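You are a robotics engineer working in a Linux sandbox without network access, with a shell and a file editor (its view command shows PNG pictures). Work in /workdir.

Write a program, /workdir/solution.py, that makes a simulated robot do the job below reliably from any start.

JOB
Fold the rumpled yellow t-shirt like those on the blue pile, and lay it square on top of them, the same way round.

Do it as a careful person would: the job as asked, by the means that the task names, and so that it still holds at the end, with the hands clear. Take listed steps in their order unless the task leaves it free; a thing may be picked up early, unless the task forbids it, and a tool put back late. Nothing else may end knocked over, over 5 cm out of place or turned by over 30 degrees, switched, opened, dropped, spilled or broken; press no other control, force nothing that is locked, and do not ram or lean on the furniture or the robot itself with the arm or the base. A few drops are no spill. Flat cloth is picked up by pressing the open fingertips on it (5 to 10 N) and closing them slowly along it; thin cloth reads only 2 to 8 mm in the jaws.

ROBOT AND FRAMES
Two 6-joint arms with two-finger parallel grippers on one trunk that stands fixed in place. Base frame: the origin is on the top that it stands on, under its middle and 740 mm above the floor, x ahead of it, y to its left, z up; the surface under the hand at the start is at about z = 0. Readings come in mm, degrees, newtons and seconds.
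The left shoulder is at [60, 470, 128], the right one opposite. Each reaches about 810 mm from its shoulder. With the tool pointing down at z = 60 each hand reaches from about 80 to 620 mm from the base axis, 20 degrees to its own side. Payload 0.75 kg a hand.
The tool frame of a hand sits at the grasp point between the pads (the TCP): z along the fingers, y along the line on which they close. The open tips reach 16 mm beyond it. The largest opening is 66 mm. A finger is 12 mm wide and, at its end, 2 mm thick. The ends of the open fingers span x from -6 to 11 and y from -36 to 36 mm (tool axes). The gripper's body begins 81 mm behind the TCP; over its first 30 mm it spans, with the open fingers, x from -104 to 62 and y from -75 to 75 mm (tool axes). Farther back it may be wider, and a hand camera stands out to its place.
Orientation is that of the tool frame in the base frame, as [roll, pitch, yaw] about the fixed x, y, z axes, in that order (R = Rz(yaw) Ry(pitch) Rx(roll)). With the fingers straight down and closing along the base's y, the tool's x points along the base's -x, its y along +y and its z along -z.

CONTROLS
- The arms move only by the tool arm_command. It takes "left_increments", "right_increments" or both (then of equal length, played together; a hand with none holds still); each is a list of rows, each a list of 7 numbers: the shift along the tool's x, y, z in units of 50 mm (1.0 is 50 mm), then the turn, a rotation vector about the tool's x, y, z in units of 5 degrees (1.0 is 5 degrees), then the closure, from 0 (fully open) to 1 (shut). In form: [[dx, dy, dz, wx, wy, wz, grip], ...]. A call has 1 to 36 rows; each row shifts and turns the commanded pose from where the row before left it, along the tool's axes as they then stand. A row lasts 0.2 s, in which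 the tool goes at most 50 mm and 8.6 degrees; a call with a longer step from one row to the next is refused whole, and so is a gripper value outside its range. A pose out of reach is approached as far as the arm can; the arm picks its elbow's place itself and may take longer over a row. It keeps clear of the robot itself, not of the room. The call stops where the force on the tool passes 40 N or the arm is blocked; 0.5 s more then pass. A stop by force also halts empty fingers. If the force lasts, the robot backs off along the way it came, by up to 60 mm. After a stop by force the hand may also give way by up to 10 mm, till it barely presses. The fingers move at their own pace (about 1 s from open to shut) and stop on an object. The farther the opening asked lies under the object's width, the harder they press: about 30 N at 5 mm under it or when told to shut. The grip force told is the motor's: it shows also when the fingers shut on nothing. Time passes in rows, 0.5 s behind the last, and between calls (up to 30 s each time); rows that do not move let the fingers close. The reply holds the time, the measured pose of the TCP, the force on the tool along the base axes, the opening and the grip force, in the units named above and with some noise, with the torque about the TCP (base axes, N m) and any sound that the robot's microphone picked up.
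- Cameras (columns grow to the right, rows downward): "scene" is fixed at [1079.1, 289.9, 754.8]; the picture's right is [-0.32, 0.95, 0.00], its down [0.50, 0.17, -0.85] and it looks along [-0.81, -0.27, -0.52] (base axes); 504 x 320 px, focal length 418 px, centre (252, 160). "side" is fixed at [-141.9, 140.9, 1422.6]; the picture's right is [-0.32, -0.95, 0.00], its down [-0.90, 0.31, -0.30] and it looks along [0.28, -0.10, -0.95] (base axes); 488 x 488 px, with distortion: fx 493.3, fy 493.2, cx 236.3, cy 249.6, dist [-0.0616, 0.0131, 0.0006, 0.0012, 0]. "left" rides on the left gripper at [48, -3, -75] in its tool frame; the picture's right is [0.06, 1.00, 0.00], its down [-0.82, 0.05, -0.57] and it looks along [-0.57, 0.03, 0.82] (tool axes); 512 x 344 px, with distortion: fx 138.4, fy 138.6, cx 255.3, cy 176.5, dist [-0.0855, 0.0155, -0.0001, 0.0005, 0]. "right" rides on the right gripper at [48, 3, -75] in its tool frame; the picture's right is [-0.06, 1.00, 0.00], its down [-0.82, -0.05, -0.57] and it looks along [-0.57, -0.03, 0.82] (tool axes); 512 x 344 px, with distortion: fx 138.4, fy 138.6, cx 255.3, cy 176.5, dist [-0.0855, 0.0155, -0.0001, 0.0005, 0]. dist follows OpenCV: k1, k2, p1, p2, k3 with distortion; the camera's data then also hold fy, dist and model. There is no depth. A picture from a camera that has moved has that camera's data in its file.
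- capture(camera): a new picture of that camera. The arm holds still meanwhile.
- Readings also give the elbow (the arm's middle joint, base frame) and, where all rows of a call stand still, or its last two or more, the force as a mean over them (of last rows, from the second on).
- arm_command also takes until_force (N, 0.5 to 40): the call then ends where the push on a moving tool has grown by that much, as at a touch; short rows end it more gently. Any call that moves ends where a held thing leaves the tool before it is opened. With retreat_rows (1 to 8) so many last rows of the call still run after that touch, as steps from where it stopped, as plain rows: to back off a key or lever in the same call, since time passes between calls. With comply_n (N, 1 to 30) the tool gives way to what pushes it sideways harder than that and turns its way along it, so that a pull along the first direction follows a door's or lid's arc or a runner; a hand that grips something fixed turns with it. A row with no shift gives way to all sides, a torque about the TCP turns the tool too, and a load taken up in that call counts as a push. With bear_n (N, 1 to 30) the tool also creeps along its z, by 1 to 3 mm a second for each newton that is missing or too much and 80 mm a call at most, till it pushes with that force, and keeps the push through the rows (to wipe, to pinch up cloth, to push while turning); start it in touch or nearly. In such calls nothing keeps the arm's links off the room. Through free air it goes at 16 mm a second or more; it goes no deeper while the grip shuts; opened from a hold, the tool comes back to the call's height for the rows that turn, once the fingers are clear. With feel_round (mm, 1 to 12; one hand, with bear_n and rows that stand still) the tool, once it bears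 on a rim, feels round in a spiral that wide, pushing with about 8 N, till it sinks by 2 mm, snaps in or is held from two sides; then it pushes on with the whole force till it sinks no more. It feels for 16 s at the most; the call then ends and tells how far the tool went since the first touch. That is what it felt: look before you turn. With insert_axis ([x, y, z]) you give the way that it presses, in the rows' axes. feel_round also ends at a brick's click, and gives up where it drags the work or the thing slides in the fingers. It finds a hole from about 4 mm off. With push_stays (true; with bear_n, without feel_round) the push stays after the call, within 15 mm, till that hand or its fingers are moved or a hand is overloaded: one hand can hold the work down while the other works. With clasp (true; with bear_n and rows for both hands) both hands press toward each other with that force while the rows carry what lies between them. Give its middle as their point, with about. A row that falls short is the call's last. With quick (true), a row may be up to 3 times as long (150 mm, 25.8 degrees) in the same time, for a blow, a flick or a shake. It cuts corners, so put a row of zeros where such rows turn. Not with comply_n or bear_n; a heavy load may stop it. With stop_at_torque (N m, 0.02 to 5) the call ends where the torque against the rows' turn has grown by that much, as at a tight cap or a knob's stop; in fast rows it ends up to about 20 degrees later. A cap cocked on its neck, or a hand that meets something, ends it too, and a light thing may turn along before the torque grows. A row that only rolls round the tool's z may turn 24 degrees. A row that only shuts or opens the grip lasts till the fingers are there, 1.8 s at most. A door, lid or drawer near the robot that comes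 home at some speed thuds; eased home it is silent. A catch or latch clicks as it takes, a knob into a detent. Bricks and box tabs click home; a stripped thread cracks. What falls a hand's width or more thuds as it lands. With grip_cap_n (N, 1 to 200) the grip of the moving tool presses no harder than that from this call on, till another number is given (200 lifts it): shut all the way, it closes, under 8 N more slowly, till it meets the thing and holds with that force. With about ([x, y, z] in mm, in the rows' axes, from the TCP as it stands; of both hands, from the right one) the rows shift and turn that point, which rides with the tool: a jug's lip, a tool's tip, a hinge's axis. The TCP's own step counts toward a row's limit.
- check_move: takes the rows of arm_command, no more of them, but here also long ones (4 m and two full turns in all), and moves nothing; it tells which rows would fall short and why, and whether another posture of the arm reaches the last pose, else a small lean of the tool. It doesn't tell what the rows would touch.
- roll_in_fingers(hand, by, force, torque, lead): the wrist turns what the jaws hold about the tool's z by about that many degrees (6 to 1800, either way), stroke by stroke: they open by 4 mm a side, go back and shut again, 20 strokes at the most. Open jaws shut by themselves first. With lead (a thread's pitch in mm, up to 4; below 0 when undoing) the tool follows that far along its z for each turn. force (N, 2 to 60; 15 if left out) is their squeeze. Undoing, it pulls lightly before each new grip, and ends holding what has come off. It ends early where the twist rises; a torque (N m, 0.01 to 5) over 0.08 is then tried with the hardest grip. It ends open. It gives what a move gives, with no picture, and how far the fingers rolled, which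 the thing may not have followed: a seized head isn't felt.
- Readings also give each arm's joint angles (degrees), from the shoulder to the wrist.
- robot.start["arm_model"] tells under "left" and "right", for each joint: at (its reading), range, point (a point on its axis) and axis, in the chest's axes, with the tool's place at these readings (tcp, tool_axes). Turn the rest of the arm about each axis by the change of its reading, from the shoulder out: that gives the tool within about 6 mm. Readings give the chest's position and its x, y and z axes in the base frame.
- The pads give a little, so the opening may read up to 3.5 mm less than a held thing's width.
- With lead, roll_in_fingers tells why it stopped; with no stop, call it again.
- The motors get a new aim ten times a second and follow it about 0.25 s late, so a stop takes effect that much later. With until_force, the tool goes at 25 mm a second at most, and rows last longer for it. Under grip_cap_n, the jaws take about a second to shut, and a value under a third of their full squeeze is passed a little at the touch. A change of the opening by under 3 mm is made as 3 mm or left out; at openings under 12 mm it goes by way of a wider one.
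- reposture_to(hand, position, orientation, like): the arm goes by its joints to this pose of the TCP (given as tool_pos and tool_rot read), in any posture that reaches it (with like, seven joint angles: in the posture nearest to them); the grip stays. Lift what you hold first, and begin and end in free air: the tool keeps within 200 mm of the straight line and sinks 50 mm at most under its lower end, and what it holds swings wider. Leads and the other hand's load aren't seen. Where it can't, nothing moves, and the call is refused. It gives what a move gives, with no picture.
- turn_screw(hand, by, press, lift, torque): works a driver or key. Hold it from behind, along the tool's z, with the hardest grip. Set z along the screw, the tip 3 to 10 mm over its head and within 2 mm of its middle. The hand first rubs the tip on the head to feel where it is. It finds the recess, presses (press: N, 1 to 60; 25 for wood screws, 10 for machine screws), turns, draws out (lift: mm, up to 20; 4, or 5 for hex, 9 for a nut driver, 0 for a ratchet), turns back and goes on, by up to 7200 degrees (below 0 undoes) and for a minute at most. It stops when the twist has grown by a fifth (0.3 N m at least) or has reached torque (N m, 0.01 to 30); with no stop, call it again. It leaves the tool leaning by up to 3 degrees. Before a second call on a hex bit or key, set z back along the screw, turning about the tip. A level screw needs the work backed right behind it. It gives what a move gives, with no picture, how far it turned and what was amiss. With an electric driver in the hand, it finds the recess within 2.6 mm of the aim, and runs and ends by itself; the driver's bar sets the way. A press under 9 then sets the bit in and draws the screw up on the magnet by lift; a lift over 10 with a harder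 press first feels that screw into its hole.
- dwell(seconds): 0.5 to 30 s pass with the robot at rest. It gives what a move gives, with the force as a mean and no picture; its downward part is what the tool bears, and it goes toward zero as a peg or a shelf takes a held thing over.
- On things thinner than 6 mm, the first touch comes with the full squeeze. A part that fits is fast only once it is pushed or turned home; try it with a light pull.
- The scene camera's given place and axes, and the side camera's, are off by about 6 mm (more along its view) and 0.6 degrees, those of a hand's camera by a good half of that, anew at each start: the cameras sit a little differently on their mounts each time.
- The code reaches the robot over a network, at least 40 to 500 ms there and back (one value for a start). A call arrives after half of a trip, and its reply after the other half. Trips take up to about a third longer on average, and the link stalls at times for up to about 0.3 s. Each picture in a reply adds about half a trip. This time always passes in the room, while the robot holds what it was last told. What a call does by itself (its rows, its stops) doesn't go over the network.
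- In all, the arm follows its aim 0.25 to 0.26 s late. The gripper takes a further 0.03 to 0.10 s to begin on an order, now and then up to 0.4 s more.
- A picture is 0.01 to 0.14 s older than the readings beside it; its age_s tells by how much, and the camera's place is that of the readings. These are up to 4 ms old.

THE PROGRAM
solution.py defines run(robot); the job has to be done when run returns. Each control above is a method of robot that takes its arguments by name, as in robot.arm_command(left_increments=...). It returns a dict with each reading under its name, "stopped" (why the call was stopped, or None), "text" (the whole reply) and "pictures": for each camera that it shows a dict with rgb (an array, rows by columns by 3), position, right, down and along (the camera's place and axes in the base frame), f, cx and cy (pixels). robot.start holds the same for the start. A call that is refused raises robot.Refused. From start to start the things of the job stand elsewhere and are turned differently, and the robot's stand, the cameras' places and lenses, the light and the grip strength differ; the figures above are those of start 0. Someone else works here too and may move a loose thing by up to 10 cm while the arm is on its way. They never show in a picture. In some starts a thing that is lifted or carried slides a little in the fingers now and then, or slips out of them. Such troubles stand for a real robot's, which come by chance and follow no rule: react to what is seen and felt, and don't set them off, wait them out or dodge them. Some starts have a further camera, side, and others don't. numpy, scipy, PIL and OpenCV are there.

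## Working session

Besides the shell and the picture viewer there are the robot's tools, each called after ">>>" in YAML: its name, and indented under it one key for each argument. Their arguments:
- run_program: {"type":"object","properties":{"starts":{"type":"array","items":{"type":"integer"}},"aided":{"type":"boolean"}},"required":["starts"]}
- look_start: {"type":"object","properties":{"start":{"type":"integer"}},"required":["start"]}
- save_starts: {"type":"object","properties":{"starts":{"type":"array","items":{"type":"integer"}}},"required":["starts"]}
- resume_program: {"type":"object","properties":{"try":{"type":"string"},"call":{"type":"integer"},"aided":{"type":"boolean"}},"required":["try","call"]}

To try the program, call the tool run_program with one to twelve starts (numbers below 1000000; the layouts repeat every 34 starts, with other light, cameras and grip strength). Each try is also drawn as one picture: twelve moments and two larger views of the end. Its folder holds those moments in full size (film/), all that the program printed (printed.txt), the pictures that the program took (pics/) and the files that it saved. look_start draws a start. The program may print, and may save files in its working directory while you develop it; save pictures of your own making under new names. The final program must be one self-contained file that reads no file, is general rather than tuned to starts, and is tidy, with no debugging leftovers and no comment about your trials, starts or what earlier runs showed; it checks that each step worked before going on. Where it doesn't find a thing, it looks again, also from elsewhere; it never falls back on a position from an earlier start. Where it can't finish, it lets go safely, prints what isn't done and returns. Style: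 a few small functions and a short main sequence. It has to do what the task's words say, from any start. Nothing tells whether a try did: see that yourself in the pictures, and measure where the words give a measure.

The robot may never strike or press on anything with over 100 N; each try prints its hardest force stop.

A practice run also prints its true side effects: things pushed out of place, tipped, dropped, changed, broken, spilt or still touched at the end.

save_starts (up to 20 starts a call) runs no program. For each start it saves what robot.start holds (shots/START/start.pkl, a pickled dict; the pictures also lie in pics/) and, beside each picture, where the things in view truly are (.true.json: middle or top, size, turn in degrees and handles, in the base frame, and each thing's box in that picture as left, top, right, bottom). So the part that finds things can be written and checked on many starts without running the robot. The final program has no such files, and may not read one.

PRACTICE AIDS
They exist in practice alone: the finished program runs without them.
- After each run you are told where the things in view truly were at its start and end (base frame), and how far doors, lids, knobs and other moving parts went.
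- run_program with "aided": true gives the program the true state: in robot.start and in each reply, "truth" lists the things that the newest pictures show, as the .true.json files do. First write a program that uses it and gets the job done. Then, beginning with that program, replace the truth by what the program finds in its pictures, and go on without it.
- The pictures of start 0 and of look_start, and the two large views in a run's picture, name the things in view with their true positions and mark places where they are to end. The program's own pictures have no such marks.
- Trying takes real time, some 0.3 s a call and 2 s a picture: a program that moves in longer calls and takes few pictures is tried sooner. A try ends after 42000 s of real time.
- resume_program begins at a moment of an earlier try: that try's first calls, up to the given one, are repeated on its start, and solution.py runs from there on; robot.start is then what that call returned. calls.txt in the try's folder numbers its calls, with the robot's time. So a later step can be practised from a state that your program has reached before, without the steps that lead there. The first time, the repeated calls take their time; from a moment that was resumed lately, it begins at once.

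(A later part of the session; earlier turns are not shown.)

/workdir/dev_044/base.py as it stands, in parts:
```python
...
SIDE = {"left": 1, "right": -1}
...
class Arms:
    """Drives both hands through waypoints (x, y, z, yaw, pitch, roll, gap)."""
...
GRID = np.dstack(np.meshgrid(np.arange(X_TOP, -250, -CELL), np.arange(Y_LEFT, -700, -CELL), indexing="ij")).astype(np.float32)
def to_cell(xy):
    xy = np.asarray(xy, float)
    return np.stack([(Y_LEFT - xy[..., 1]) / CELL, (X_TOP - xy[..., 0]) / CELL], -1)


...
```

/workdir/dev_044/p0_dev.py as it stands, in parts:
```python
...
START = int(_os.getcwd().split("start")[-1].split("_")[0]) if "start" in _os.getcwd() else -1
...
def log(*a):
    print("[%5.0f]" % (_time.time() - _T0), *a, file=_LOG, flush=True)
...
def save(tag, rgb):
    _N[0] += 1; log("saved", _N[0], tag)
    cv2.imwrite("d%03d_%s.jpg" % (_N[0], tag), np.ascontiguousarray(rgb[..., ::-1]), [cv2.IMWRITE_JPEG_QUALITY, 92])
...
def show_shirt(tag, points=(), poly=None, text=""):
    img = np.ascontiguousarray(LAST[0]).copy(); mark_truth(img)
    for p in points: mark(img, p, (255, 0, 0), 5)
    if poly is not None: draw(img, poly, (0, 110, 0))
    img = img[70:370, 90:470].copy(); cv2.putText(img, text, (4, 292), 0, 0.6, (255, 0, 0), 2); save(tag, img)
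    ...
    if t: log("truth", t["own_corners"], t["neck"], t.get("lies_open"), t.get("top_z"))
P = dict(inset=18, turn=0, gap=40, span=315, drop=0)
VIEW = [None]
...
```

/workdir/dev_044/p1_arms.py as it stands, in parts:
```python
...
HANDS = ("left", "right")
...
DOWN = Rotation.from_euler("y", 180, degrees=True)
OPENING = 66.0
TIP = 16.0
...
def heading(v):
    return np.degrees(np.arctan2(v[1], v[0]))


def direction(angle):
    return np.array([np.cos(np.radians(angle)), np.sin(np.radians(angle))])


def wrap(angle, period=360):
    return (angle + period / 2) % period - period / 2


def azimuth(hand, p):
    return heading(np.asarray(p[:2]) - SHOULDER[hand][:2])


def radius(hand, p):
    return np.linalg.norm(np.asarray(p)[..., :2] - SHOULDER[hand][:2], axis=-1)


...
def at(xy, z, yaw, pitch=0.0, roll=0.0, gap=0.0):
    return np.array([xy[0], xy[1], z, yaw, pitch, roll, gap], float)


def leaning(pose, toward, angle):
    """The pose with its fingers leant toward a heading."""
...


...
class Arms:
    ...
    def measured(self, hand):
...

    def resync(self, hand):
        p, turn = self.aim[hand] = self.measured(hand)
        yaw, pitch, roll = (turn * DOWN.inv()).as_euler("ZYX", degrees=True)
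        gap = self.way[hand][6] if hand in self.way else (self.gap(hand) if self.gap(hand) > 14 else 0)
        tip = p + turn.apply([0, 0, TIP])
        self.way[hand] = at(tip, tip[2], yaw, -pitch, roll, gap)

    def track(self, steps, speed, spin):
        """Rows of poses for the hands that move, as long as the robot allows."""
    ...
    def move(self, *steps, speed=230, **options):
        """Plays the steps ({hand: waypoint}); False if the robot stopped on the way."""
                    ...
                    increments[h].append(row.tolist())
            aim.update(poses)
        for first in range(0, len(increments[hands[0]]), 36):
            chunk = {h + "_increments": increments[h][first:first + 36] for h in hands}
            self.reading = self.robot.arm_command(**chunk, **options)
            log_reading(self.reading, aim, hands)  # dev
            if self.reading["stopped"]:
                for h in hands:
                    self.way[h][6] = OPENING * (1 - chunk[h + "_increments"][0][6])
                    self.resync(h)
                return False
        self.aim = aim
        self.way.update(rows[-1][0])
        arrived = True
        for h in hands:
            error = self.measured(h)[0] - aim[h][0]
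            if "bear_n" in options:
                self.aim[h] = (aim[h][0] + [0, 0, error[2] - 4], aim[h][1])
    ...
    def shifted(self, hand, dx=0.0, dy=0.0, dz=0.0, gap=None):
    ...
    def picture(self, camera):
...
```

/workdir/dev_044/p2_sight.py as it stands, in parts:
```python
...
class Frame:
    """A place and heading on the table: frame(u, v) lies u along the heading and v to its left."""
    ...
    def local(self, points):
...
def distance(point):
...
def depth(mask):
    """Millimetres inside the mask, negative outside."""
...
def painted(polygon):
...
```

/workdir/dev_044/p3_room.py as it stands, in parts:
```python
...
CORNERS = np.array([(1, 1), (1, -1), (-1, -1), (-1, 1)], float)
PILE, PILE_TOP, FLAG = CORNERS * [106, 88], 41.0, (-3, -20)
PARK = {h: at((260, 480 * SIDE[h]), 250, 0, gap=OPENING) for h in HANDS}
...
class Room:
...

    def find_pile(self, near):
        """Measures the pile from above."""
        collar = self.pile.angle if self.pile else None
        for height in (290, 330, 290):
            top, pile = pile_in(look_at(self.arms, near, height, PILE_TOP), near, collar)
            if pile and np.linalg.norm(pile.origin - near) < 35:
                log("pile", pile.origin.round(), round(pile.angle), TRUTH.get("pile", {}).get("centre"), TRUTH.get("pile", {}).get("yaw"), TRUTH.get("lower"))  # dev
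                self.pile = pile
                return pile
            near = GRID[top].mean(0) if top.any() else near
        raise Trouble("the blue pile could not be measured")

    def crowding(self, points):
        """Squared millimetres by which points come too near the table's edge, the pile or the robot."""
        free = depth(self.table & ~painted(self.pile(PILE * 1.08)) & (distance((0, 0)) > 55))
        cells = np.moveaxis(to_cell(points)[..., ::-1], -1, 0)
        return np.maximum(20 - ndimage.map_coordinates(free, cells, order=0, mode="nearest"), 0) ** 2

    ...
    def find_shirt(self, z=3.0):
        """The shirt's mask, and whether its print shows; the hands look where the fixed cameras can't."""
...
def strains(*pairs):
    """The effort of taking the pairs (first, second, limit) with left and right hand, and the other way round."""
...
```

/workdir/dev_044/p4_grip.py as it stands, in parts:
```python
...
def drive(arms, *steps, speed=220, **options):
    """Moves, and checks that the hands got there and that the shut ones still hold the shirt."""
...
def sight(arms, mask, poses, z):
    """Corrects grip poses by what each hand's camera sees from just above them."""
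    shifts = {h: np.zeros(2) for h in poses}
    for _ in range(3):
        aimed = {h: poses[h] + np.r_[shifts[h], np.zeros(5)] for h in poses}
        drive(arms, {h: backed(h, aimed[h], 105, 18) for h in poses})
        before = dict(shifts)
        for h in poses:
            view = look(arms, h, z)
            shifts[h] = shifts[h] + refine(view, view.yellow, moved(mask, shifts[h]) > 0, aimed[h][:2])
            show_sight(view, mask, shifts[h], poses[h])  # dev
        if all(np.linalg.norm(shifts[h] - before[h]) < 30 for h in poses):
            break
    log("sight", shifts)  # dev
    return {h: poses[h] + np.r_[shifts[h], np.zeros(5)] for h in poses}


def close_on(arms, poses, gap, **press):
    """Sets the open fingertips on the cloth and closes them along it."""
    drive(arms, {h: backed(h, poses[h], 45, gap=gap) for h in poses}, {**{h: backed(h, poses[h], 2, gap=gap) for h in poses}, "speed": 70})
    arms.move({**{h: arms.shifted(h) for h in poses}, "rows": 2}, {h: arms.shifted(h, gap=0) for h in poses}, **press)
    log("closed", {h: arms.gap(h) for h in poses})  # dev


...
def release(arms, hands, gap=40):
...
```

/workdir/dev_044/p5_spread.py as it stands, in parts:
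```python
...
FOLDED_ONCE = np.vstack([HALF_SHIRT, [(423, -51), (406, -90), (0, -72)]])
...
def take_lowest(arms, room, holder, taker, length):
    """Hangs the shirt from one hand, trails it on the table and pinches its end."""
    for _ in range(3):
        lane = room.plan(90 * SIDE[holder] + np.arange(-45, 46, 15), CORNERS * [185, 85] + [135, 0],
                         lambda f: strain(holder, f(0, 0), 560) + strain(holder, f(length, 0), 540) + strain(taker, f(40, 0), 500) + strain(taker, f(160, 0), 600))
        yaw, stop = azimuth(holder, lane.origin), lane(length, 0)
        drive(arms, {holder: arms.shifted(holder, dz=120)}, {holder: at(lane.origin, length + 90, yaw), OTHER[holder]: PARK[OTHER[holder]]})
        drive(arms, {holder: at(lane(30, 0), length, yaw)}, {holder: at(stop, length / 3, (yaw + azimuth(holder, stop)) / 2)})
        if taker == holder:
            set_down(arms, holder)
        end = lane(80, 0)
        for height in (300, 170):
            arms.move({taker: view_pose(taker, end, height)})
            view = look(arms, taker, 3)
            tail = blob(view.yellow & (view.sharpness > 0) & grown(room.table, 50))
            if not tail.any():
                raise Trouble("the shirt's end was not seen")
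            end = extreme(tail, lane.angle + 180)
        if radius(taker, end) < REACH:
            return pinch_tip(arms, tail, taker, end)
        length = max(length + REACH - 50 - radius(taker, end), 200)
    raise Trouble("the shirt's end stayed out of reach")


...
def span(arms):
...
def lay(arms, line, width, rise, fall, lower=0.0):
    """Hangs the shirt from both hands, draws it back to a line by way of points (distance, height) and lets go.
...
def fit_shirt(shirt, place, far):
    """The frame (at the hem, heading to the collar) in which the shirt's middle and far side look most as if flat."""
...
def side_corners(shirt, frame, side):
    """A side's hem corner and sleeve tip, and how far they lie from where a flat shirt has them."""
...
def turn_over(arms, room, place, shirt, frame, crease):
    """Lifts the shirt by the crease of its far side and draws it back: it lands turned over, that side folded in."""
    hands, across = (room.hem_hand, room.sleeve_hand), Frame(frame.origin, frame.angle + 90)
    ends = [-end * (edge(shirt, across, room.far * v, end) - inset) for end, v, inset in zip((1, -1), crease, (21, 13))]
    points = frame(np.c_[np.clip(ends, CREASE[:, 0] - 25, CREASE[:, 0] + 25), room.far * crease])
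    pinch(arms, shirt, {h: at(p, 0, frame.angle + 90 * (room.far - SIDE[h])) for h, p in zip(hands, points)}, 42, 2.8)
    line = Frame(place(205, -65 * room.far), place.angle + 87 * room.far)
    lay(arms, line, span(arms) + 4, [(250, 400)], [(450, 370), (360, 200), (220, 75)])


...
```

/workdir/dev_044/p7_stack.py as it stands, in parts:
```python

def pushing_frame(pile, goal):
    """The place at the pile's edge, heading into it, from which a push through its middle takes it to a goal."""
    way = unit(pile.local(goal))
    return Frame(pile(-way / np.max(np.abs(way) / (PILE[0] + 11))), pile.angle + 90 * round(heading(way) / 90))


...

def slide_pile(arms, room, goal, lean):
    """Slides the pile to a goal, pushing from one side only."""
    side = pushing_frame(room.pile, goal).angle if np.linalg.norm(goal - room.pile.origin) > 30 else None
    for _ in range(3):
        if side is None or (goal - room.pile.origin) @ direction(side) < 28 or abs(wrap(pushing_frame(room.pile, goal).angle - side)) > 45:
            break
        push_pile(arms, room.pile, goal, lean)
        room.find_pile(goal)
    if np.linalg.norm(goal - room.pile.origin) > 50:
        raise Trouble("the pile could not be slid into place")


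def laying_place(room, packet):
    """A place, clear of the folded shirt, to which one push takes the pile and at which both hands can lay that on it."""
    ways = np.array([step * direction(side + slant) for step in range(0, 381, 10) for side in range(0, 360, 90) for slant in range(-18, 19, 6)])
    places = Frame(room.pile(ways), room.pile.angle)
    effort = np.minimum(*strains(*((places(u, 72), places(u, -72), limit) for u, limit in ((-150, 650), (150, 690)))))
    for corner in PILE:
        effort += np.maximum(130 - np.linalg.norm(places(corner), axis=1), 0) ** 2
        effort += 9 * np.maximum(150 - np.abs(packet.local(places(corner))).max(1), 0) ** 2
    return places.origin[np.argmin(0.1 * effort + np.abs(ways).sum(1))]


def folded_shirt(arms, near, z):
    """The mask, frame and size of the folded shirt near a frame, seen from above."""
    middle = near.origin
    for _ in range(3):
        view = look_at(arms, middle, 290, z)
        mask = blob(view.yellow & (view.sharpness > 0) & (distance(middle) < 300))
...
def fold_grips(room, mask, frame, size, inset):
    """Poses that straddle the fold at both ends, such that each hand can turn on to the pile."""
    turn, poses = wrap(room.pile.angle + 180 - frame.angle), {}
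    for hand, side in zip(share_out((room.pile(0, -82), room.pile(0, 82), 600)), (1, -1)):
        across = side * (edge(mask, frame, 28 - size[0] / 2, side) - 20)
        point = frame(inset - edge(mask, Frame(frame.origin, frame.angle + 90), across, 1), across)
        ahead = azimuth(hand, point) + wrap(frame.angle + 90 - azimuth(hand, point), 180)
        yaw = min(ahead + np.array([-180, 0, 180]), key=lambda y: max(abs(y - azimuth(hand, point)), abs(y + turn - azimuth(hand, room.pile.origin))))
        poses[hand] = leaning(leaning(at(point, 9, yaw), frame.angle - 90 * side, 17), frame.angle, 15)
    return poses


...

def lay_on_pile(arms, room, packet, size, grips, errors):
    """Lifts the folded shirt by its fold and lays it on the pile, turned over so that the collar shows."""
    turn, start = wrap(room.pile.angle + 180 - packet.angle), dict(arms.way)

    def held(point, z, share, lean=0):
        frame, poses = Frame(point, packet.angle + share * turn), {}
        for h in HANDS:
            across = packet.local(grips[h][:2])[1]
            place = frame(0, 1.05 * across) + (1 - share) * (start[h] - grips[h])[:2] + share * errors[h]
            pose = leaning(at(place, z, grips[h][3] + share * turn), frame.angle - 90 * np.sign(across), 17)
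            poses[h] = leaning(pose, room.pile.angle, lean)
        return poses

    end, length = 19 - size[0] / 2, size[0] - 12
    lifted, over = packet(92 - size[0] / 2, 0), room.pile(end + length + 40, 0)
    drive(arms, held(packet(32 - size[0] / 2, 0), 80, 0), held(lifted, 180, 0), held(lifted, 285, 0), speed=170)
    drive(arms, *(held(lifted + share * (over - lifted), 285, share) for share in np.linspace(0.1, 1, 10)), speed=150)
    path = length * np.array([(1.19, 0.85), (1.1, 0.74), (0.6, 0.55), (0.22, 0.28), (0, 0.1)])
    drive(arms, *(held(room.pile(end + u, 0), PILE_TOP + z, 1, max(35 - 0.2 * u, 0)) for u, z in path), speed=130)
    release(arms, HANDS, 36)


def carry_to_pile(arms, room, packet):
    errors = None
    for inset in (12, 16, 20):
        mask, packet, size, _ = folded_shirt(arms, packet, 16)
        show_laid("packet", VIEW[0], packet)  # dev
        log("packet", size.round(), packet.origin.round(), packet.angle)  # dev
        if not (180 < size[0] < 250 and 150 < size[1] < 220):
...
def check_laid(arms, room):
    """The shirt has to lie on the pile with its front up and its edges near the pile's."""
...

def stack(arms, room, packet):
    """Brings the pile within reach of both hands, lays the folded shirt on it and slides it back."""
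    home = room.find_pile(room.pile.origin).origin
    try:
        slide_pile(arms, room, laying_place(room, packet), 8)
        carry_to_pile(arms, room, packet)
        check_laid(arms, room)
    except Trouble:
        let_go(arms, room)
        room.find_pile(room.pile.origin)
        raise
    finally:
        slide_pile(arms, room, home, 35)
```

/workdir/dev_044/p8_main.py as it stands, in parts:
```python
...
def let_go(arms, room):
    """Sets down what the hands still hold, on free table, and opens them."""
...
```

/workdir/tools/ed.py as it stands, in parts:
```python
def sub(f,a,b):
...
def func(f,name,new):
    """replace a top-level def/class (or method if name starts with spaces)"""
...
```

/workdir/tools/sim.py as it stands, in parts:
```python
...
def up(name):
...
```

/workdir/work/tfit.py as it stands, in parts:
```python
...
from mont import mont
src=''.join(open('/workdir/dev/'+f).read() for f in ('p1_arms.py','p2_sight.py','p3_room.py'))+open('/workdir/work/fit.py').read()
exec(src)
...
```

View /workdir/view/a.png

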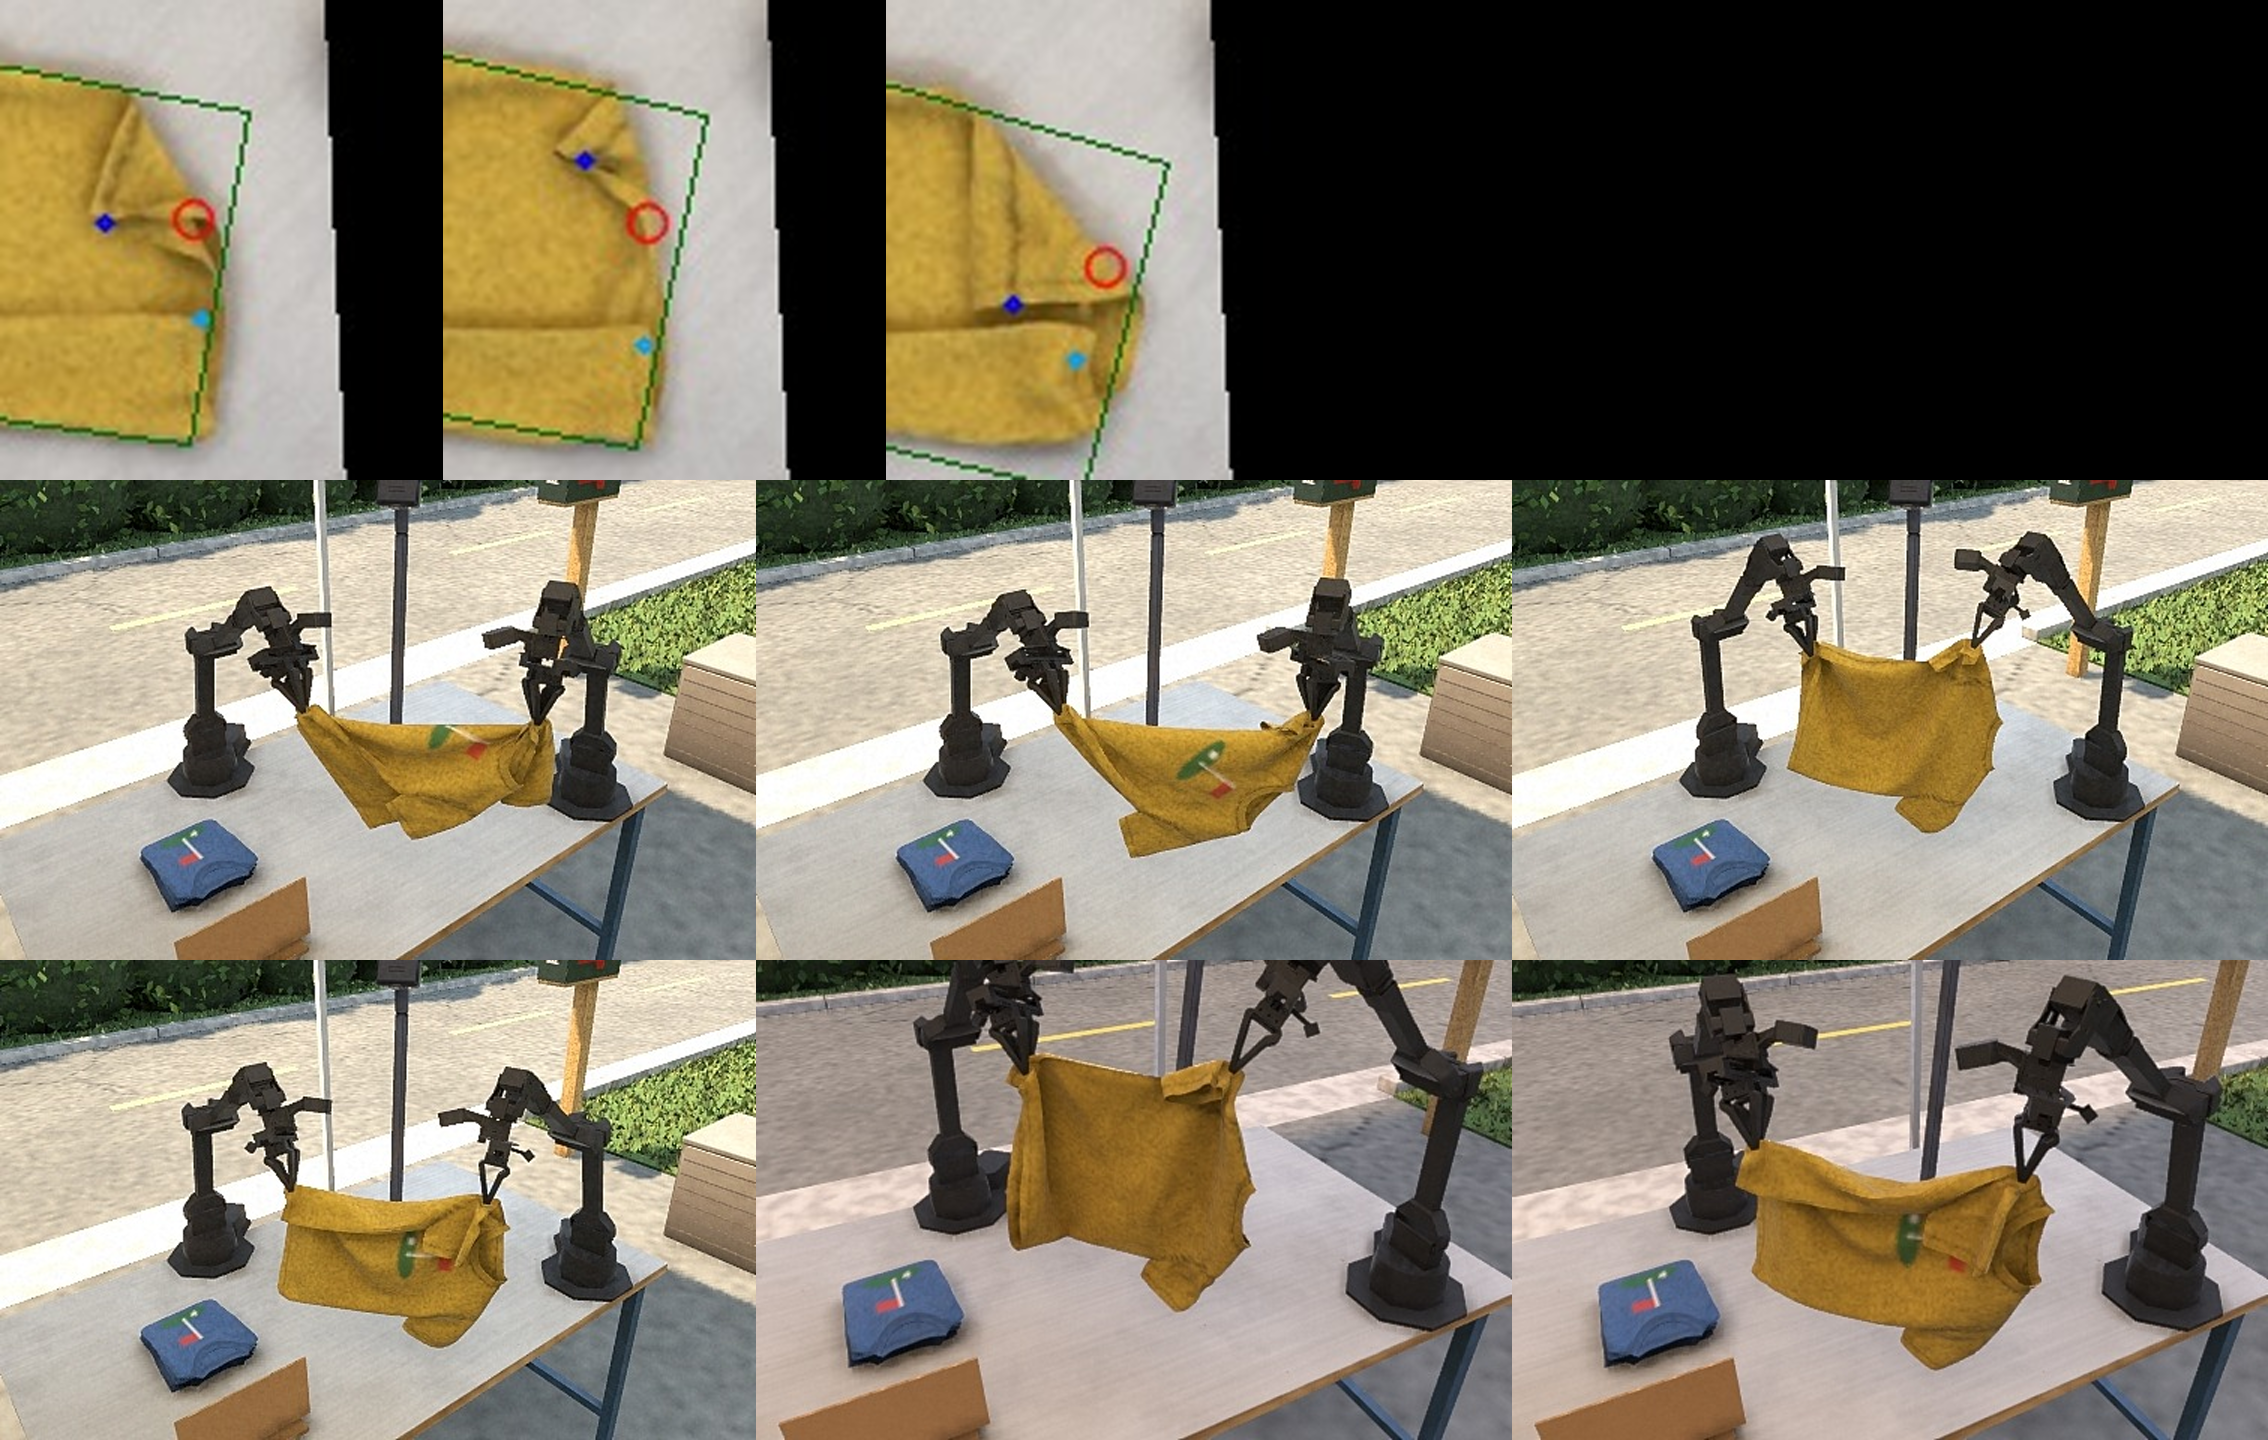

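```bash
cd /workdir && cat tools/build.py tools/ed.py; cat dev/e41.py | head -60; sed -n '45,62p' runs/044_start13/calls.txt; cat tools/sim.py
```

```text
import sys,glob
final='final' in sys.argv
extra=[a for a in sys.argv[1:] if a.endswith('.py')]
parts=sorted(glob.glob('/workdir/dev/p[1-9]_*.py'))
s=''.join(open(p).read() for p in parts)
if final: s=''.join(l for l in s.splitlines(True) if not l.rstrip().endswith('# dev'))
else: s=open('/workdir/dev/p0_dev.py').read()+s+''.join(open(e).read() for e in extra)
open('/workdir/solution.py','w').write(s);compile(s,'solution.py','exec');print(len(s.splitlines()),'lines')
def sub(f,a,b):
    f='/workdir/dev/'+f; s=open(f).read(); assert s.count(a)==1,(f,a[:60],s.count(a)); open(f,'w').write(s.replace(a,b))
def func(f,name,new):
    """replace a top-level def/class (or method if name starts with spaces)"""
    import re
    f='/workdir/dev/'+f; s=open(f).read(); ind=name[:len(name)-len(name.lstrip())]; name=name.strip()
    m=re.search(r'^%s(def|class) %s\b.*?(?=\n+(?:%s)\S|\n*\Z)'%(ind,name,'|'.join(' '*k for k in range(0,len(ind)+1,4))),s,re.S|re.M); assert m,name
    open(f,'w').write(s[:m.start()]+new.strip('\n')+s[m.end():])

CREASE = np.array([(18.0, 80.0), (386.0, 100.0)])
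MODE = "ridge"
def c_lay(arms, room, place, widths, relax=45):
    hands = (room.hem_hand, room.sleeve_hand)
    length = span(arms) + 4
    def poses(f, lean=0):
        return {h: leaning(at(place(202 + e * length / 2, room.far * f(w)[0]), f(w)[1], place.angle + 90 * (room.far - SIDE[h])), place.angle + 90 * room.far, lean)
                for h, e, w in zip(hands, (-1, 1), widths)}
    drive(arms, {h: arms.shifted(h, dz=110) for h in HANDS}, poses(lambda w: (120, 400)))
    drive(arms, poses(lambda w: (280, 360)), poses(lambda w: (150, w + 10)), poses(lambda w: (50, w - 25)), poses(lambda w: (-w / 2 - relax, w - 25)), speed=240)
    snap(arms, "hang")
    drive(arms, poses(lambda w: (10 - w / 2, w - 25)), poses(lambda w: (8, w / 2 + 8), -12), speed=170)
    snap(arms, "hang")
    drive(arms, poses(lambda w: (w / 2 - 20, 25), -25), speed=170)
    release(arms, HANDS)

def show_box(room, tag, angle, z):
    mask = room.find_shirt(z)[0]
    frame, size = box(mask, angle)
    show_shirt(tag, [], frame(CORNERS * size / 2), "%d x %d" % tuple(size))
    log(tag, size.round(), frame.origin.round(), frame.angle, [(round(edge(mask, frame, u * size[0], 1)), round(edge(mask, frame, u * size[0], -1))) for u in (-0.42, 0, 0.38)], TRUTH.get("shirt", {}).get("corners"))
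    snap(room.arms, tag)
    return mask, frame, size


class QuickRoom(Room):
    def __init__(self, arms):
        self.arms, self.cameras = arms, ["side", "scene"]
        self.table = GRID[..., 0] - GRID[..., 1] < 640
        self.pile = Frame((441, 344), 136); self.hem_hand, self.sleeve_hand = HANDS; self.far = 1

def run(robot):
    arms = Arms(robot); room = QuickRoom(arms)
    strip, frame, size = show_box(room, "strip", -90, 8)
    u = size[0] / 2 - 228
    poses = {h: leaning(at(frame(u, s * (edge(strip, frame, u, s) - 26)), 0, {1: 0, -1: 179}[s] + 90 + frame.angle), frame.angle - 90 * s, 5) for h, s in zip(HANDS, (1, -1))}
    poses = sight(arms, strip, poses, 8)
    close_on(arms, poses, 66, bear_n=10)
    start = dict(arms.way)
    def held(u, z, lean=0):
        return {h: leaning(start[h] + np.r_[frame(u, 6 * SIDE[h]) - frame.origin, z, 0, 0, 0, 0], frame.angle, lean) for h in HANDS}
    for p in ((0, 70), (-20, 140), (-20, 250)):
        drive(arms, held(*p), speed=170)
        snap(arms, "hang")
    for h in HANDS: save("hang", arms.picture(h)["rgb"])
    drive(arms, held(230, 250), *(held(*p) for p in ((210, 198), (128, 140))), speed=150)
    snap(arms, "hang")
    drive(arms, *(held(*p) for p in ((47, 68, 10), (0, 22, 20))), speed=150)
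    release(arms, HANDS, 36)
    mask, frame, size = show_box(room, "packet", -90, 18)
45 71.3 s arm_command
46 73.8 s arm_command
47 77.8 s arm_command
48 81.4 s arm_command
49 82.7 s arm_command
50 86.0 s arm_command
51 86.1 s capture
52 86.2 s capture
53 89.8 s arm_command
54 89.8 s capture
55 90.0 s capture
56 91.9 s arm_command
57 94.4 s arm_command
58 98.3 s arm_command
59 104.1 s arm_command
60 105.5 s arm_command
61 109.0 s arm_command
62 109.1 s capture
"""Scripted stand-in with a flat renderer: catches crashes and unreachable waypoints."""
import sys,os,pickle,json,inspect,numpy as np,cv2
from scipy.spatial.transform import Rotation as R
sys.path.insert(0,'/workdir/tools')
from fake import Fake
n=int(sys.argv[1]);wrong=len(sys.argv)>2 and sys.argv[2]=='wrong';d=f'/tmp/fake_start{n}';os.system(f'rm -rf {d}');os.makedirs(d);os.chdir(d)
G={};exec(compile(open('/workdir/solution.py').read(),'/workdir/solution.py','exec'),G);globals().update({k:G[k] for k in('Frame','SHIRT','CORNERS','PILE','direction','GRID','painted','to_cell','HANDS')})
def up(name):
    for f in inspect.stack(0):
        if f.function==name: return f.frame.f_locals
class Sim(Fake):
    def __init__(s,n):
        super().__init__(n);T=json.load(open(f'/workdir/shots/{n%34}/pics/000_scene.true.json'))['things']+s.start['truth']+json.load(open(f'/workdir/shots/{n%34}/pics/000_left.true.json'))['things']+json.load(open(f'/workdir/shots/{n%34}/pics/000_right.true.json'))['things']
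        t=[x for x in T if 'blue' in x['name'] and x['centre'][2]>20][0];s.pile=Frame(t['centre'][:2],t['yaw']+90)
        y=[x for x in T if 'yellow' in x['name']][0];s.poly=Frame(y['centre'][:2],20)([(110,0),(60,70),(0,100),(-90,60),(-100,-50),(0,-95)]);s.red=None;s.on=False;s.lays=0
        X,Y=GRID[...,0],GRID[...,1];c=s.pile.origin
        s.table=(X<c[0]+381) if c[0]<300 else (X-Y<640) if c[1]>0 else (X+Y<652)
        s.start.pop('truth');s.start['t']=0;s.r=dict(s.start);s.worst=0
    def arm_command(s,**k):
        r=super().arm_command(**k)
        for h in HANDS:
            if r[h+'_gripper_width']<=3: r[h+'_gripper_width']=7.
        L=up('take_lowest')
        if L and 'lane' in L and not up('pinch'): s.poly=L['lane']([(60,0),(200,70),(L['length']-80,10),(200,-70)])
        if up('release'):
            if (L:=up('open_up')) and 'line' in L:
                g=np.sign(L['corner'][1]);s.poly=L['line'](np.array([(0,0),(190,-150),(220,-110),(300,-150),(200,-330),(0,-450)])*[1,g]+L['corner']);s.lays=0
            elif (L:=up('lay_side')) and 'line' in L:
                f=L['place'];s.lays+=1;s.red=f(220,0) if s.lays==1 else None
                s.poly=f(SHIRT);s.flat=f
            elif (L:=up('turn_over')) and 'line' in L: s.red=None;s.poly=s.flat(G['FOLDED_ONCE']*[1,L['room'].far])
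            elif (L:=up('fold_hem')): s.poly=s.flat([(200,90),(423,90),(423,-90),(200,-90)])
            elif (L:=up('fold_side')): s.poly=s.flat([(0,82),(420,92),(420,-92),(0,-82)])
            elif up('lay_on_pile'): s.on=True
        if (L:=up('push_pile')) and 'share' in L: s.pile=Frame(L['pile'].origin+L['share']*L['way'],s.pile.angle)
        return r
    def capture(s,camera):
        p=dict(s.start['pictures'][camera])
        if camera in HANDS:
            Q0=R.from_euler('xyz',s.start[camera+'_tool_rot'],degrees=True);Q=R.from_euler('xyz',s.r[camera+'_tool_rot'],degrees=True)*Q0.inv()
            p['position']=Q.apply(np.array(p['position'])-s.start[camera+'_tool_pos'])+s.r[camera+'_tool_pos']
            for k in('right','down','along'): p[k]=Q.apply(np.array(p[k],float))
        p['dist']=[0]*5;H,W=p['rgb'].shape[:2];u,v=np.meshgrid(np.arange(W),np.arange(H))
        ray=((u-p['cx'])/p['f'])[...,None]*np.array(p['right'])+((v-p['cy'])/p.get('fy',p['f']))[...,None]*np.array(p['down'])+np.array(p['along'])
        img=np.full((H,W,3),120,np.uint8)
        def put(mask,z,col):
            t=(z-p['position'][2])/np.minimum(ray[...,2],-1e-3);c=to_cell(np.array(p['position'][:2])+t[...,None]*ray[...,:2]).astype(np.float32)
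            img[cv2.remap(mask.astype(np.uint8),c[...,0],c[...,1],cv2.INTER_NEAREST)>0]=col
        put(s.table,0,(205,205,205))
        if not s.on: put(painted(s.poly),3,(190,152,58))
        if s.red is not None: put(painted(s.red+CORNERS*18),3,(220,70,60))
        put(painted(s.pile(PILE)),41,(60,100,165));put(painted(s.pile(CORNERS*15+[-78,0])),41,(50,130,70))
        if s.on: put(painted(s.pile(PILE*1.03)),60,(190,152,58))
        put(painted(s.pile(CORNERS*16+[-3,-20])),60 if s.on else 41,(220,70,60))
        p['rgb']=img;s.r['t']+=0.3;return {'pictures':{camera:p}}
S=Sim(n);G['run'](S);print(n,'t=%.0f'%S.r['t'])
os.system(r"grep -v ' t=\|saved\|sight\|closed' log.txt | cut -c8-150 | head -40")
```

```bash
cd /workdir && python - <<'E'
import sys; sys.path.insert(0,'tools')
from ed import *
sub('p7_stack.py',"    except Trouble:\n        let_go","    except (Trouble, arms.robot.Refused):\n        let_go")
func('p1_arms.py','    resync','''
    def resync(self, hand):
        p, turn = self.aim[hand] = self.measured(hand)
        yaw, pitch, roll = (turn * DOWN.inv()).as_euler("ZYX", degrees=True)
        gap = 0 if self.reading[hand + "_grip_force"] > 5 or self.gap(hand) < 12 else self.gap(hand)
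        tip = p + turn.apply([0, 0, TIP])
        self.way[hand] = at(tip, tip[2], azimuth(hand, p) + wrap(yaw - azimuth(hand, p)), -pitch, roll, gap)
''')
sub('p1_arms.py','''                    self.way[h][6] = OPENING * (1 - chunk[h + "_increments"][0][6])\n''','')
sub('p4_grip.py','''    arms.move({**{h: arms.shifted(h) for h in poses}, "rows": 2}, {h: arms.shifted(h, gap=0) for h in poses}, **press)
''','''    if not arms.move({**{h: arms.shifted(h) for h in poses}, "rows": 2}, {h: arms.shifted(h, gap=0) for h in poses}, **press):
        arms.move({h: arms.shifted(h, gap=0) for h in poses})
''')
sub('p5_spread.py','''np.arange(-45, 46, 15), CORNERS * [185, 85] + [135, 0],''','''np.arange(-45, 46, 15), [(-50, 85), (-50, -85), (reach, -85), (reach, 85)],''')
sub('p5_spread.py','''    for _ in range(3):
        lane =''','''    for _ in range(3):
        reach = length + 50 if taker == holder else 0.75 * length
        lane =''')
func('p3_room.py','    crowding','''
    def free_room(self, with_pile=True):
        """Millimetres from each cell to the table's edge, the mast or the pile."""
        return depth(self.table & ~painted(self.pile(PILE * 1.08)) & (distance((0, 0)) > 55) if with_pile else self.table & (distance((0, 0)) > 55))
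''') if False else None
func('p7_stack.py','pushing_frame','''
def push_path(pile, goal):
    """The pile's frames, heading as it is pushed, along the gentle arc that takes it nearest to a goal."""
    push = Frame(pile.origin, pile.angle + 90 * round(heading(pile.local(goal)) / 90))
    ahead, left = push.local(goal)
    bend = np.clip(2 * left / (ahead ** 2 + left ** 2 + 1), -1 / 420, 1 / 420) + 1e-9
    turns = np.linspace(0, np.arctan2(ahead * bend, 1 - left * bend), int(ahead / 60) + 2)
    return [Frame(push(np.sin(turn) / bend, (1 - np.cos(turn)) / bend), push.angle + np.degrees(turn)) for turn in turns]
''')
func('p7_stack.py','push_pile','''
def push_pile(arms, pile, path, lean):
    """One push, with two fingertips against the lowest shirt, which turns as they do."""
    hand = min(HANDS, key=lambda h: radius(h, pile.origin) + radius(h, path[-1].origin))
    ahead = azimuth(hand, (pile.origin + path[-1].origin) / 2)
    yaw = ahead + wrap(path[0].angle - ahead, 180) - path[0].angle
    rim = np.abs(direction(path[0].angle - pile.angle)) @ PILE[0] + 10

    def behind(frame, back, z):
        return {hand: leaning(at(frame(-rim - back, 0), z, yaw + frame.angle, gap=OPENING), frame.angle, lean)}

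    drive(arms, {**PARK, **behind(path[0], 40, 200)}, behind(path[0], 40, 115))
    if arms.move(behind(path[0], 40, 45), behind(path[0], 30, 10), speed=70) and arms.measured(hand)[0][2] < 42:
        arms.move(*(behind(frame, 0, 12) for frame in path), speed=90)
    back = -30 * path[-1].axes[0]
    arms.move({hand: arms.shifted(hand, *back, 12)}, {hand: arms.shifted(hand, *back, 125)}, speed=120)
''')
func('p7_stack.py','slide_pile','''
def slide_pile(arms, room, goal, lean):
    """Slides the pile to a goal, pushing from one side only."""
    way = push_path(room.pile, goal)[-1].angle
    for _ in range(3):
        path = push_path(room.pile, goal)
        if np.linalg.norm(path[-1].origin - path[0].origin) < 28 or abs(wrap(path[0].angle - way)) > 65:
            break
        push_pile(arms, room.pile, path, lean)
        room.find_pile(path[-1].origin, room.pile.angle + 0.7 * (path[-1].angle - path[0].angle))
''')
func('p7_stack.py','laying_place','''
def laying_place(room, packet):
    """A place, clear of the folded shirt, to which one push takes the pile and at which both hands can lay that on it."""
    on_table = depth(room.table)

    def cost(goal):
        first, *_, last = push_path(room.pile, goal)
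        place = Frame(last.origin, room.pile.angle + last.angle - first.angle)
        corners = place(PILE)
        tight = np.r_[130 - np.linalg.norm(np.vstack([corners, last(260, 0)]), axis=1), 160 - np.abs(packet.local(corners)).max(1),
                      45 - ndimage.map_coordinates(on_table, to_cell(corners).T[::-1], order=0)]
        effort = min(strains(*((place(u, 66), place(u, -66), limit) for u, limit in ((-90, 630), (150, 600)))))
        return effort + 9 * (np.maximum(tight, 0) ** 2).sum() + (last.angle - first.angle) ** 2 + 3 * np.linalg.norm(goal - last.origin)

    return min(GRID[150:250:8, 180:380:8].reshape(-1, 2), key=cost)
''')
func('p7_stack.py','stack','''
def stack(arms, room, packet):
    """Brings the pile within reach of both hands, lays the folded shirt on it and slides it back."""
    home = room.find_pile(room.pile.origin, room.pile.angle).origin
    try:
        slide_pile(arms, room, laying_place(room, packet), 8)
        carry_to_pile(arms, room, packet)
        check_laid(arms, room)
    except (Trouble, arms.robot.Refused):
        let_go(arms, room)
        room.find_pile(room.pile.origin, room.pile.angle)
        raise
    finally:
        slide_pile(arms, room, home, 35)
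    if np.linalg.norm(room.pile.origin - home) > 50:
        print("The pile is not quite back in its place.")
''')
sub('p3_room.py','''    def find_pile(self, near):
        """Measures the pile from above."""
        collar = self.pile.angle if self.pile else None
''','''    def find_pile(self, near, collar=None):
        """Measures the pile from above."""
''')
func('p7_stack.py','lay_on_pile','''
def lay_on_pile(arms, room, packet, size, grips, errors):
    """Lifts the folded shirt by its fold and lays it on the pile, turned over so that the collar shows.

    It goes in short moves, because each corrects the hands' lag, and the shirt hangs flat only from level hands.
    """
    turn, start = wrap(room.pile.angle + 180 - packet.angle), dict(arms.way)

    def held(point, z, share, lean=0):
        frame, poses = Frame(point, packet.angle + share * turn), {}
        for h in HANDS:
            across = packet.local(grips[h][:2])[1]
            place = frame(0, P["taut"] * across) + (1 - share) * (start[h] - grips[h])[:2] + share * errors[h]
            pose = leaning(at(place, z, grips[h][3] + share * turn), frame.angle - 90 * np.sign(across), P["lean"])
            poses[h] = leaning(pose, room.pile.angle, lean)
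        return poses

    end, length = 19 - size[0] / 2, size[0] - 12
    lifted, over = packet(92 - size[0] / 2, 0), room.pile(end + length + 40, 0)
    rise = [held(packet(u - size[0] / 2, 0), z, 0) for u, z in ((32, 80), (60, 130), (92, 180), (92, 220), (92, 250), (92, 280))]
    across = [held(lifted + share * (over - lifted), 280, share) for share in np.linspace(0, 1, 7)[1:]]
    path = length * np.array([(1.2, 1.1), (1.19, 0.98), (1.17, 0.85), (1.1, 0.74), (0.85, 0.66), (0.6, 0.55), (0.22, 0.28), (0, 0.1)])
    steps = rise + across + [held(room.pile(end + u, 0), PILE_TOP + z, 1, max(35 - 0.2 * u, 0)) for u, z in path]
    for first, second in zip(steps[::2], steps[1::2]):
        drive(arms, first, second, speed=160)
        if P["snaps"]: hang_snap(arms)  # dev
    release(arms, HANDS, 36)
''')
sub('p7_stack.py','28 - size[0] / 2, side) - 20)','28 - size[0] / 2, side) - P["side"])')
sub('p7_stack.py','frame.angle - 90 * side, 17)','frame.angle - 90 * side, P["lean"])')
sub('p0_dev.py','P = dict(inset=18, turn=0, gap=40, span=315, drop=0)','''P = dict(side=20, lean=17, taut=1.05, snaps=0, lower=0, slack=4, yaw=0)
def hang_snap(arms):
    for c in ("scene", "side"): save("hang" + c, arms.picture(c)["rgb"])
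    t = TRUTH.get("shirt"); log("hang", {h: (arms.measured(h)[0] + arms.measured(h)[1].apply([0, 0, 16])).round().tolist() for h in HANDS}, t["own_corners"], t["neck"])''')
sub('p5_spread.py','''    line = Frame(place(205, -65 * room.far), place.angle + 87 * room.far)
    lay(arms, line, span(arms) + 4, [(250, 400)], [(450, 370), (360, 200), (220, 75)])''','''    line = Frame(place(205, -65 * room.far), place.angle + (87 + P["lower"] / 6.2) * room.far)
    lay(arms, line, span(arms) + P["slack"], [(250, 400)], [(450, 370), (360, 200), (220, 75)], room.far * P["lower"])''')
s=open('tools/sim.py').read()
s=s.replace("""if (L:=up('push_pile')) and 'share' in L: s.pile=Frame(L['pile'].origin+L['share']*L['way'],s.pile.angle)""","""if (L:=up('push_pile')) and 'back' in L: s.pile=Frame(L['path'][-1].origin,L['pile'].angle+L['path'][-1].angle-L['path'][0].angle)""")
open('tools/sim.py','w').write(s)
E
python tools/build.py; for n in 0 1 15 4 17 3 12; do python tools/sim.py $n 2>&1 | grep -e pile -e TROUBLE -e Error -e 't=' -e File -e plan| cut -c1-60 | tr '\n' ';'; echo; done
```

```text
1153 lines
 pile [ 414. -370.] 46 None None None; plan [ 212.5 -175. ] 85 277; plan [237.5  62.5] -90 88; plan [250. -75.] 90 444; plan [75. 50.] 10 310; pile [ 414. -370.] 46 None None None; pile [ 265. -170.] 27 None None None; pile [ 413. -371.] 47 None None None;The shirt is folded and lies on the pile.;0 t=229;
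 pile [ 485. -441.] 46 None None None; plan [ 212.5 -175. ] 85 277; plan [237.5  62.5] -90 88; plan [250. -75.] 90 444; plan [75. 50.] 10 310; pile [ 485. -441.] 46 None None None; pile [ 264. -170.] 32 None None None; pile [ 489. -441.] 46 None None None;The shirt is folded and lies on the pile.;1 t=231;
 pile [ 520. -476.] 46 None None None; plan [ 212.5 -175. ] 85 277; plan [237.5  62.5] -90 88; plan [250. -75.] 90 444; plan [75. 50.] 10 310; pile [ 521. -476.] 46 None None None; pile [ 265. -170.] 34 None None None; pile [ 527. -477.] 46 None None None;The shirt is folded and lies on the pile.;15 t=234;
 pile [512. 414.] 136 None None None; plan [212.5 187.5] -85 384; plan [237.5 -62.5] 90 88; plan [175.  75.] -75 515; plan [ 75. -50.] -10 306; pile [513. 414.] 136 None None None; pile [325. 130.] 157 None None None; pile [518. 413.] 136 None None None;The shirt is folded and lies on the pile.;4 t=228;
 pile [440. 344.] 136 None None None; plan [212.5 187.5] -85 384; plan [237.5 -62.5] 90 88; plan [175.  75.] -75 515; plan [ 75. -50.] -10 306; pile [440. 344.] 136 None None None; pile [325. 150.] 163 None None None; pile [441. 343.] 136 None None None;The shirt is folded and lies on the pile.;17 t=224;
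 pile [118. 204.] 181 None None None; plan [225. 100.] -90 1192; plan [ 387.5 -125. ] -90 20; plan [262.5  50. ] -90 460; plan [ 200. -300.] 15 534; pile [118. 204.] 181 None None None; pile [284. 190.] 169 None None None; pile [118. 203.] 182 None None None;The shirt is folded and lies on the pile.;3 t=221;
 pile [218. 204.] 181 None None None; plan [300. 100.] -95 3505; plan [ 475.  -262.5] -90 1; plan [275.  50.] -90 916; plan [ 237.5 -287.5] 5 141; pile [218. 204.] 181 None None None; pile [237.  88.] 197 None None None; pile [218. 203.] 182 None None None;The shirt is folded and lies on the pile.;12 t=227;
```

```bash
cd /workdir && python - <<'E'
import sys; sys.path.insert(0,'tools')
from ed import *
sub('p5_spread.py','else 0.75 * length','else 320')
E
grep -m1 plan runs/044_start13/log.txt; sed -n '62,72p' runs/044_start13/calls.txt
cat > dev/quick.py <<'E'

class QuickRoom(Room):
    def __init__(self, arms, pile):
        self.arms, self.cameras, self.pile = arms, ["side", "scene"], pile
        X, Y, c = GRID[..., 0], GRID[..., 1], pile.origin
        kind = "C" if START % 34 in (3, 12, 21, 26, 27, 28) else "A" if START % 34 in (0, 1, 2, 5, 6, 9, 10, 13, 15, 18, 19, 25, 31) else "B"
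        self.table = (X < 500) if kind == "C" else (X - Y < 640) if kind == "B" else (X + Y < 652)
        self.hem_hand, self.sleeve_hand = HANDS if kind != "A" else HANDS[::-1]
        self.far = SIDE[self.hem_hand]
E
cat > dev/e45.py <<'E'

def run(robot):
    arms = Arms(robot); room = QuickRoom(arms, Frame((415, -370), 46)); place = Frame((237.5, -162.5), 90)
    for h in HANDS: arms.way[h][3:6] = [80 + 90 * (room.far - SIDE[h]), 0, 0]
    line = Frame(place(205, -65 * room.far), place.angle + (87 + P["lower"] / 6.2) * room.far)
    lay(arms, line, span(arms) + P["slack"], [(250, 400)], P.get("fall", [(450, 370), (360, 200), (220, 75)]), room.far * P["lower"])
    shirt, printed = room.find_shirt(); frame, likeness = fit_shirt(shirt, place, room.far); off = side_corners(shirt, frame, room.far)[1]
    show_shirt("state", [], frame(FOLDED_ONCE * [1, room.far]), "%.2f %d a%d" % (likeness, off, frame.angle))
    print(P, round(likeness, 3), round(off), frame.angle)
E
echo 'P.update(lower=35, slack=10)' > dev/par.py; python tools/build.py dev/quick.py dev/e45.py dev/par.py
```

```text
[    9] plan [ 225. -175.] 85 266
62 109.1 s capture
63 112.8 s arm_command
64 112.8 s capture
65 113.0 s capture
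66 114.9 s arm_command
67 120.8 s arm_command
68 123.9 s arm_command
69 128.8 s arm_command
70 130.2 s arm_command
71 133.4 s arm_command
72 133.4 s capture
1172 lines
```

```bash
cd /workdir && sed -i 's/Frame((237.5, -162.5), 90)/Frame((225, -175), 85)/' dev/e45.py && python tools/build.py dev/quick.py dev/e45.py dev/par.py
```

```text
1172 lines
```

>>> resume_program:
  try: "044_start13"
  call: 67
  aided: true

```text
start 13: the program ran to its end; ended at 133 s after 5 calls; force stops 0; side effects: none; picture: runs/045_start13/film.png
truly, at the start (base frame, mm): yellow t-shirt middle [167.0, -79.0, 28.0], its own corners (two of the hem, then the upper outer ends) [[109.0, -109.0, 2.0], [190.0, -154.0, 2.0], [230.0, -153.0, 1.0], [79.0, -49.0, 1.0]], the middle of its top edge [254.0, -26.0, 2.0], 20% lying open; folded blue t-shirt middle [415.0, -370.0, 31.0], turned -44.0 degrees; folded blue t-shirt middle [420.0, -377.0, 10.0], turned -46.0 degrees
truly, at the end (base frame, mm): yellow t-shirt middle [295.0, 39.0, 5.0], its own corners (two of the hem, then the upper outer ends) [[381.0, -211.0, 2.0], [248.0, -164.0, 15.0], [321.0, 174.0, 14.0], [520.0, 110.0, 8.0]], the middle of its top edge [300.0, 237.0, 2.0], 76% lying open; folded blue t-shirt middle [415.0, -370.0, 31.0], turned -44.0 degrees; folded blue t-shirt middle [420.0, -377.0, 10.0], turned -46.0 degrees
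{'side': 20, 'lean': 17, 'taut': 1.05, 'snaps': 0, 'lower': 35, 'slack': 10, 'yaw': 0} 0.957 16 81
```

```bash
cd /workdir && echo 'P.update(lower=0, slack=4)' > dev/par.py; python tools/build.py dev/quick.py dev/e45.py dev/par.py
```

```text
1172 lines
```

>>> resume_program:
  try: "044_start13"
  call: 67
  aided: true

```text
start 13: the program ran to its end; ended at 133 s after 5 calls; force stops 0; side effects: none; picture: runs/046_start13/film.png
truly, at the start (base frame, mm): yellow t-shirt middle [167.0, -79.0, 28.0], its own corners (two of the hem, then the upper outer ends) [[109.0, -109.0, 2.0], [190.0, -154.0, 2.0], [230.0, -153.0, 1.0], [79.0, -49.0, 1.0]], the middle of its top edge [254.0, -26.0, 2.0], 20% lying open; folded blue t-shirt middle [415.0, -370.0, 31.0], turned -44.0 degrees; folded blue t-shirt middle [420.0, -377.0, 10.0], turned -46.0 degrees
truly, at the end (base frame, mm): yellow t-shirt middle [279.0, 46.0, 5.0], its own corners (two of the hem, then the upper outer ends) [[293.0, -125.0, 32.0], [227.0, -159.0, 19.0], [307.0, 179.0, 15.0], [507.0, 116.0, 7.0]], the middle of its top edge [286.0, 243.0, 2.0], 71% lying open; folded blue t-shirt middle [415.0, -370.0, 31.0], turned -44.0 degrees; folded blue t-shirt middle [420.0, -377.0, 10.0], turned -46.0 degrees
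{'side': 20, 'lean': 17, 'taut': 1.05, 'snaps': 0, 'lower': 0, 'slack': 4, 'yaw': 0} 0.943 73 80
```

```bash
cd /workdir && echo 'P.update(lower=0, slack=16)' > dev/par.py; python tools/build.py dev/quick.py dev/e45.py dev/par.py
```

```text
1172 lines
```

>>> resume_program:
  try: "044_start13"
  call: 67
  aided: true

```text
start 13: the program ran to its end; ended at 133 s after 5 calls; force stops 0; side effects: none; picture: runs/047_start13/film.png
truly, at the start (base frame, mm): yellow t-shirt middle [167.0, -79.0, 28.0], its own corners (two of the hem, then the upper outer ends) [[109.0, -109.0, 2.0], [190.0, -154.0, 2.0], [230.0, -153.0, 1.0], [79.0, -49.0, 1.0]], the middle of its top edge [254.0, -26.0, 2.0], 20% lying open; folded blue t-shirt middle [415.0, -370.0, 31.0], turned -44.0 degrees; folded blue t-shirt middle [420.0, -377.0, 10.0], turned -46.0 degrees
truly, at the end (base frame, mm): yellow t-shirt middle [275.0, 43.0, 5.0], its own corners (two of the hem, then the upper outer ends) [[294.0, -87.0, 9.0], [227.0, -163.0, 16.0], [302.0, 176.0, 14.0], [502.0, 116.0, 6.0]], the middle of its top edge [280.0, 240.0, 2.0], 71% lying open; folded blue t-shirt middle [415.0, -370.0, 31.0], turned -44.0 degrees; folded blue t-shirt middle [420.0, -377.0, 10.0], turned -46.0 degrees
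{'side': 20, 'lean': 17, 'taut': 1.05, 'snaps': 0, 'lower': 0, 'slack': 16, 'yaw': 0} 0.929 94 80
```

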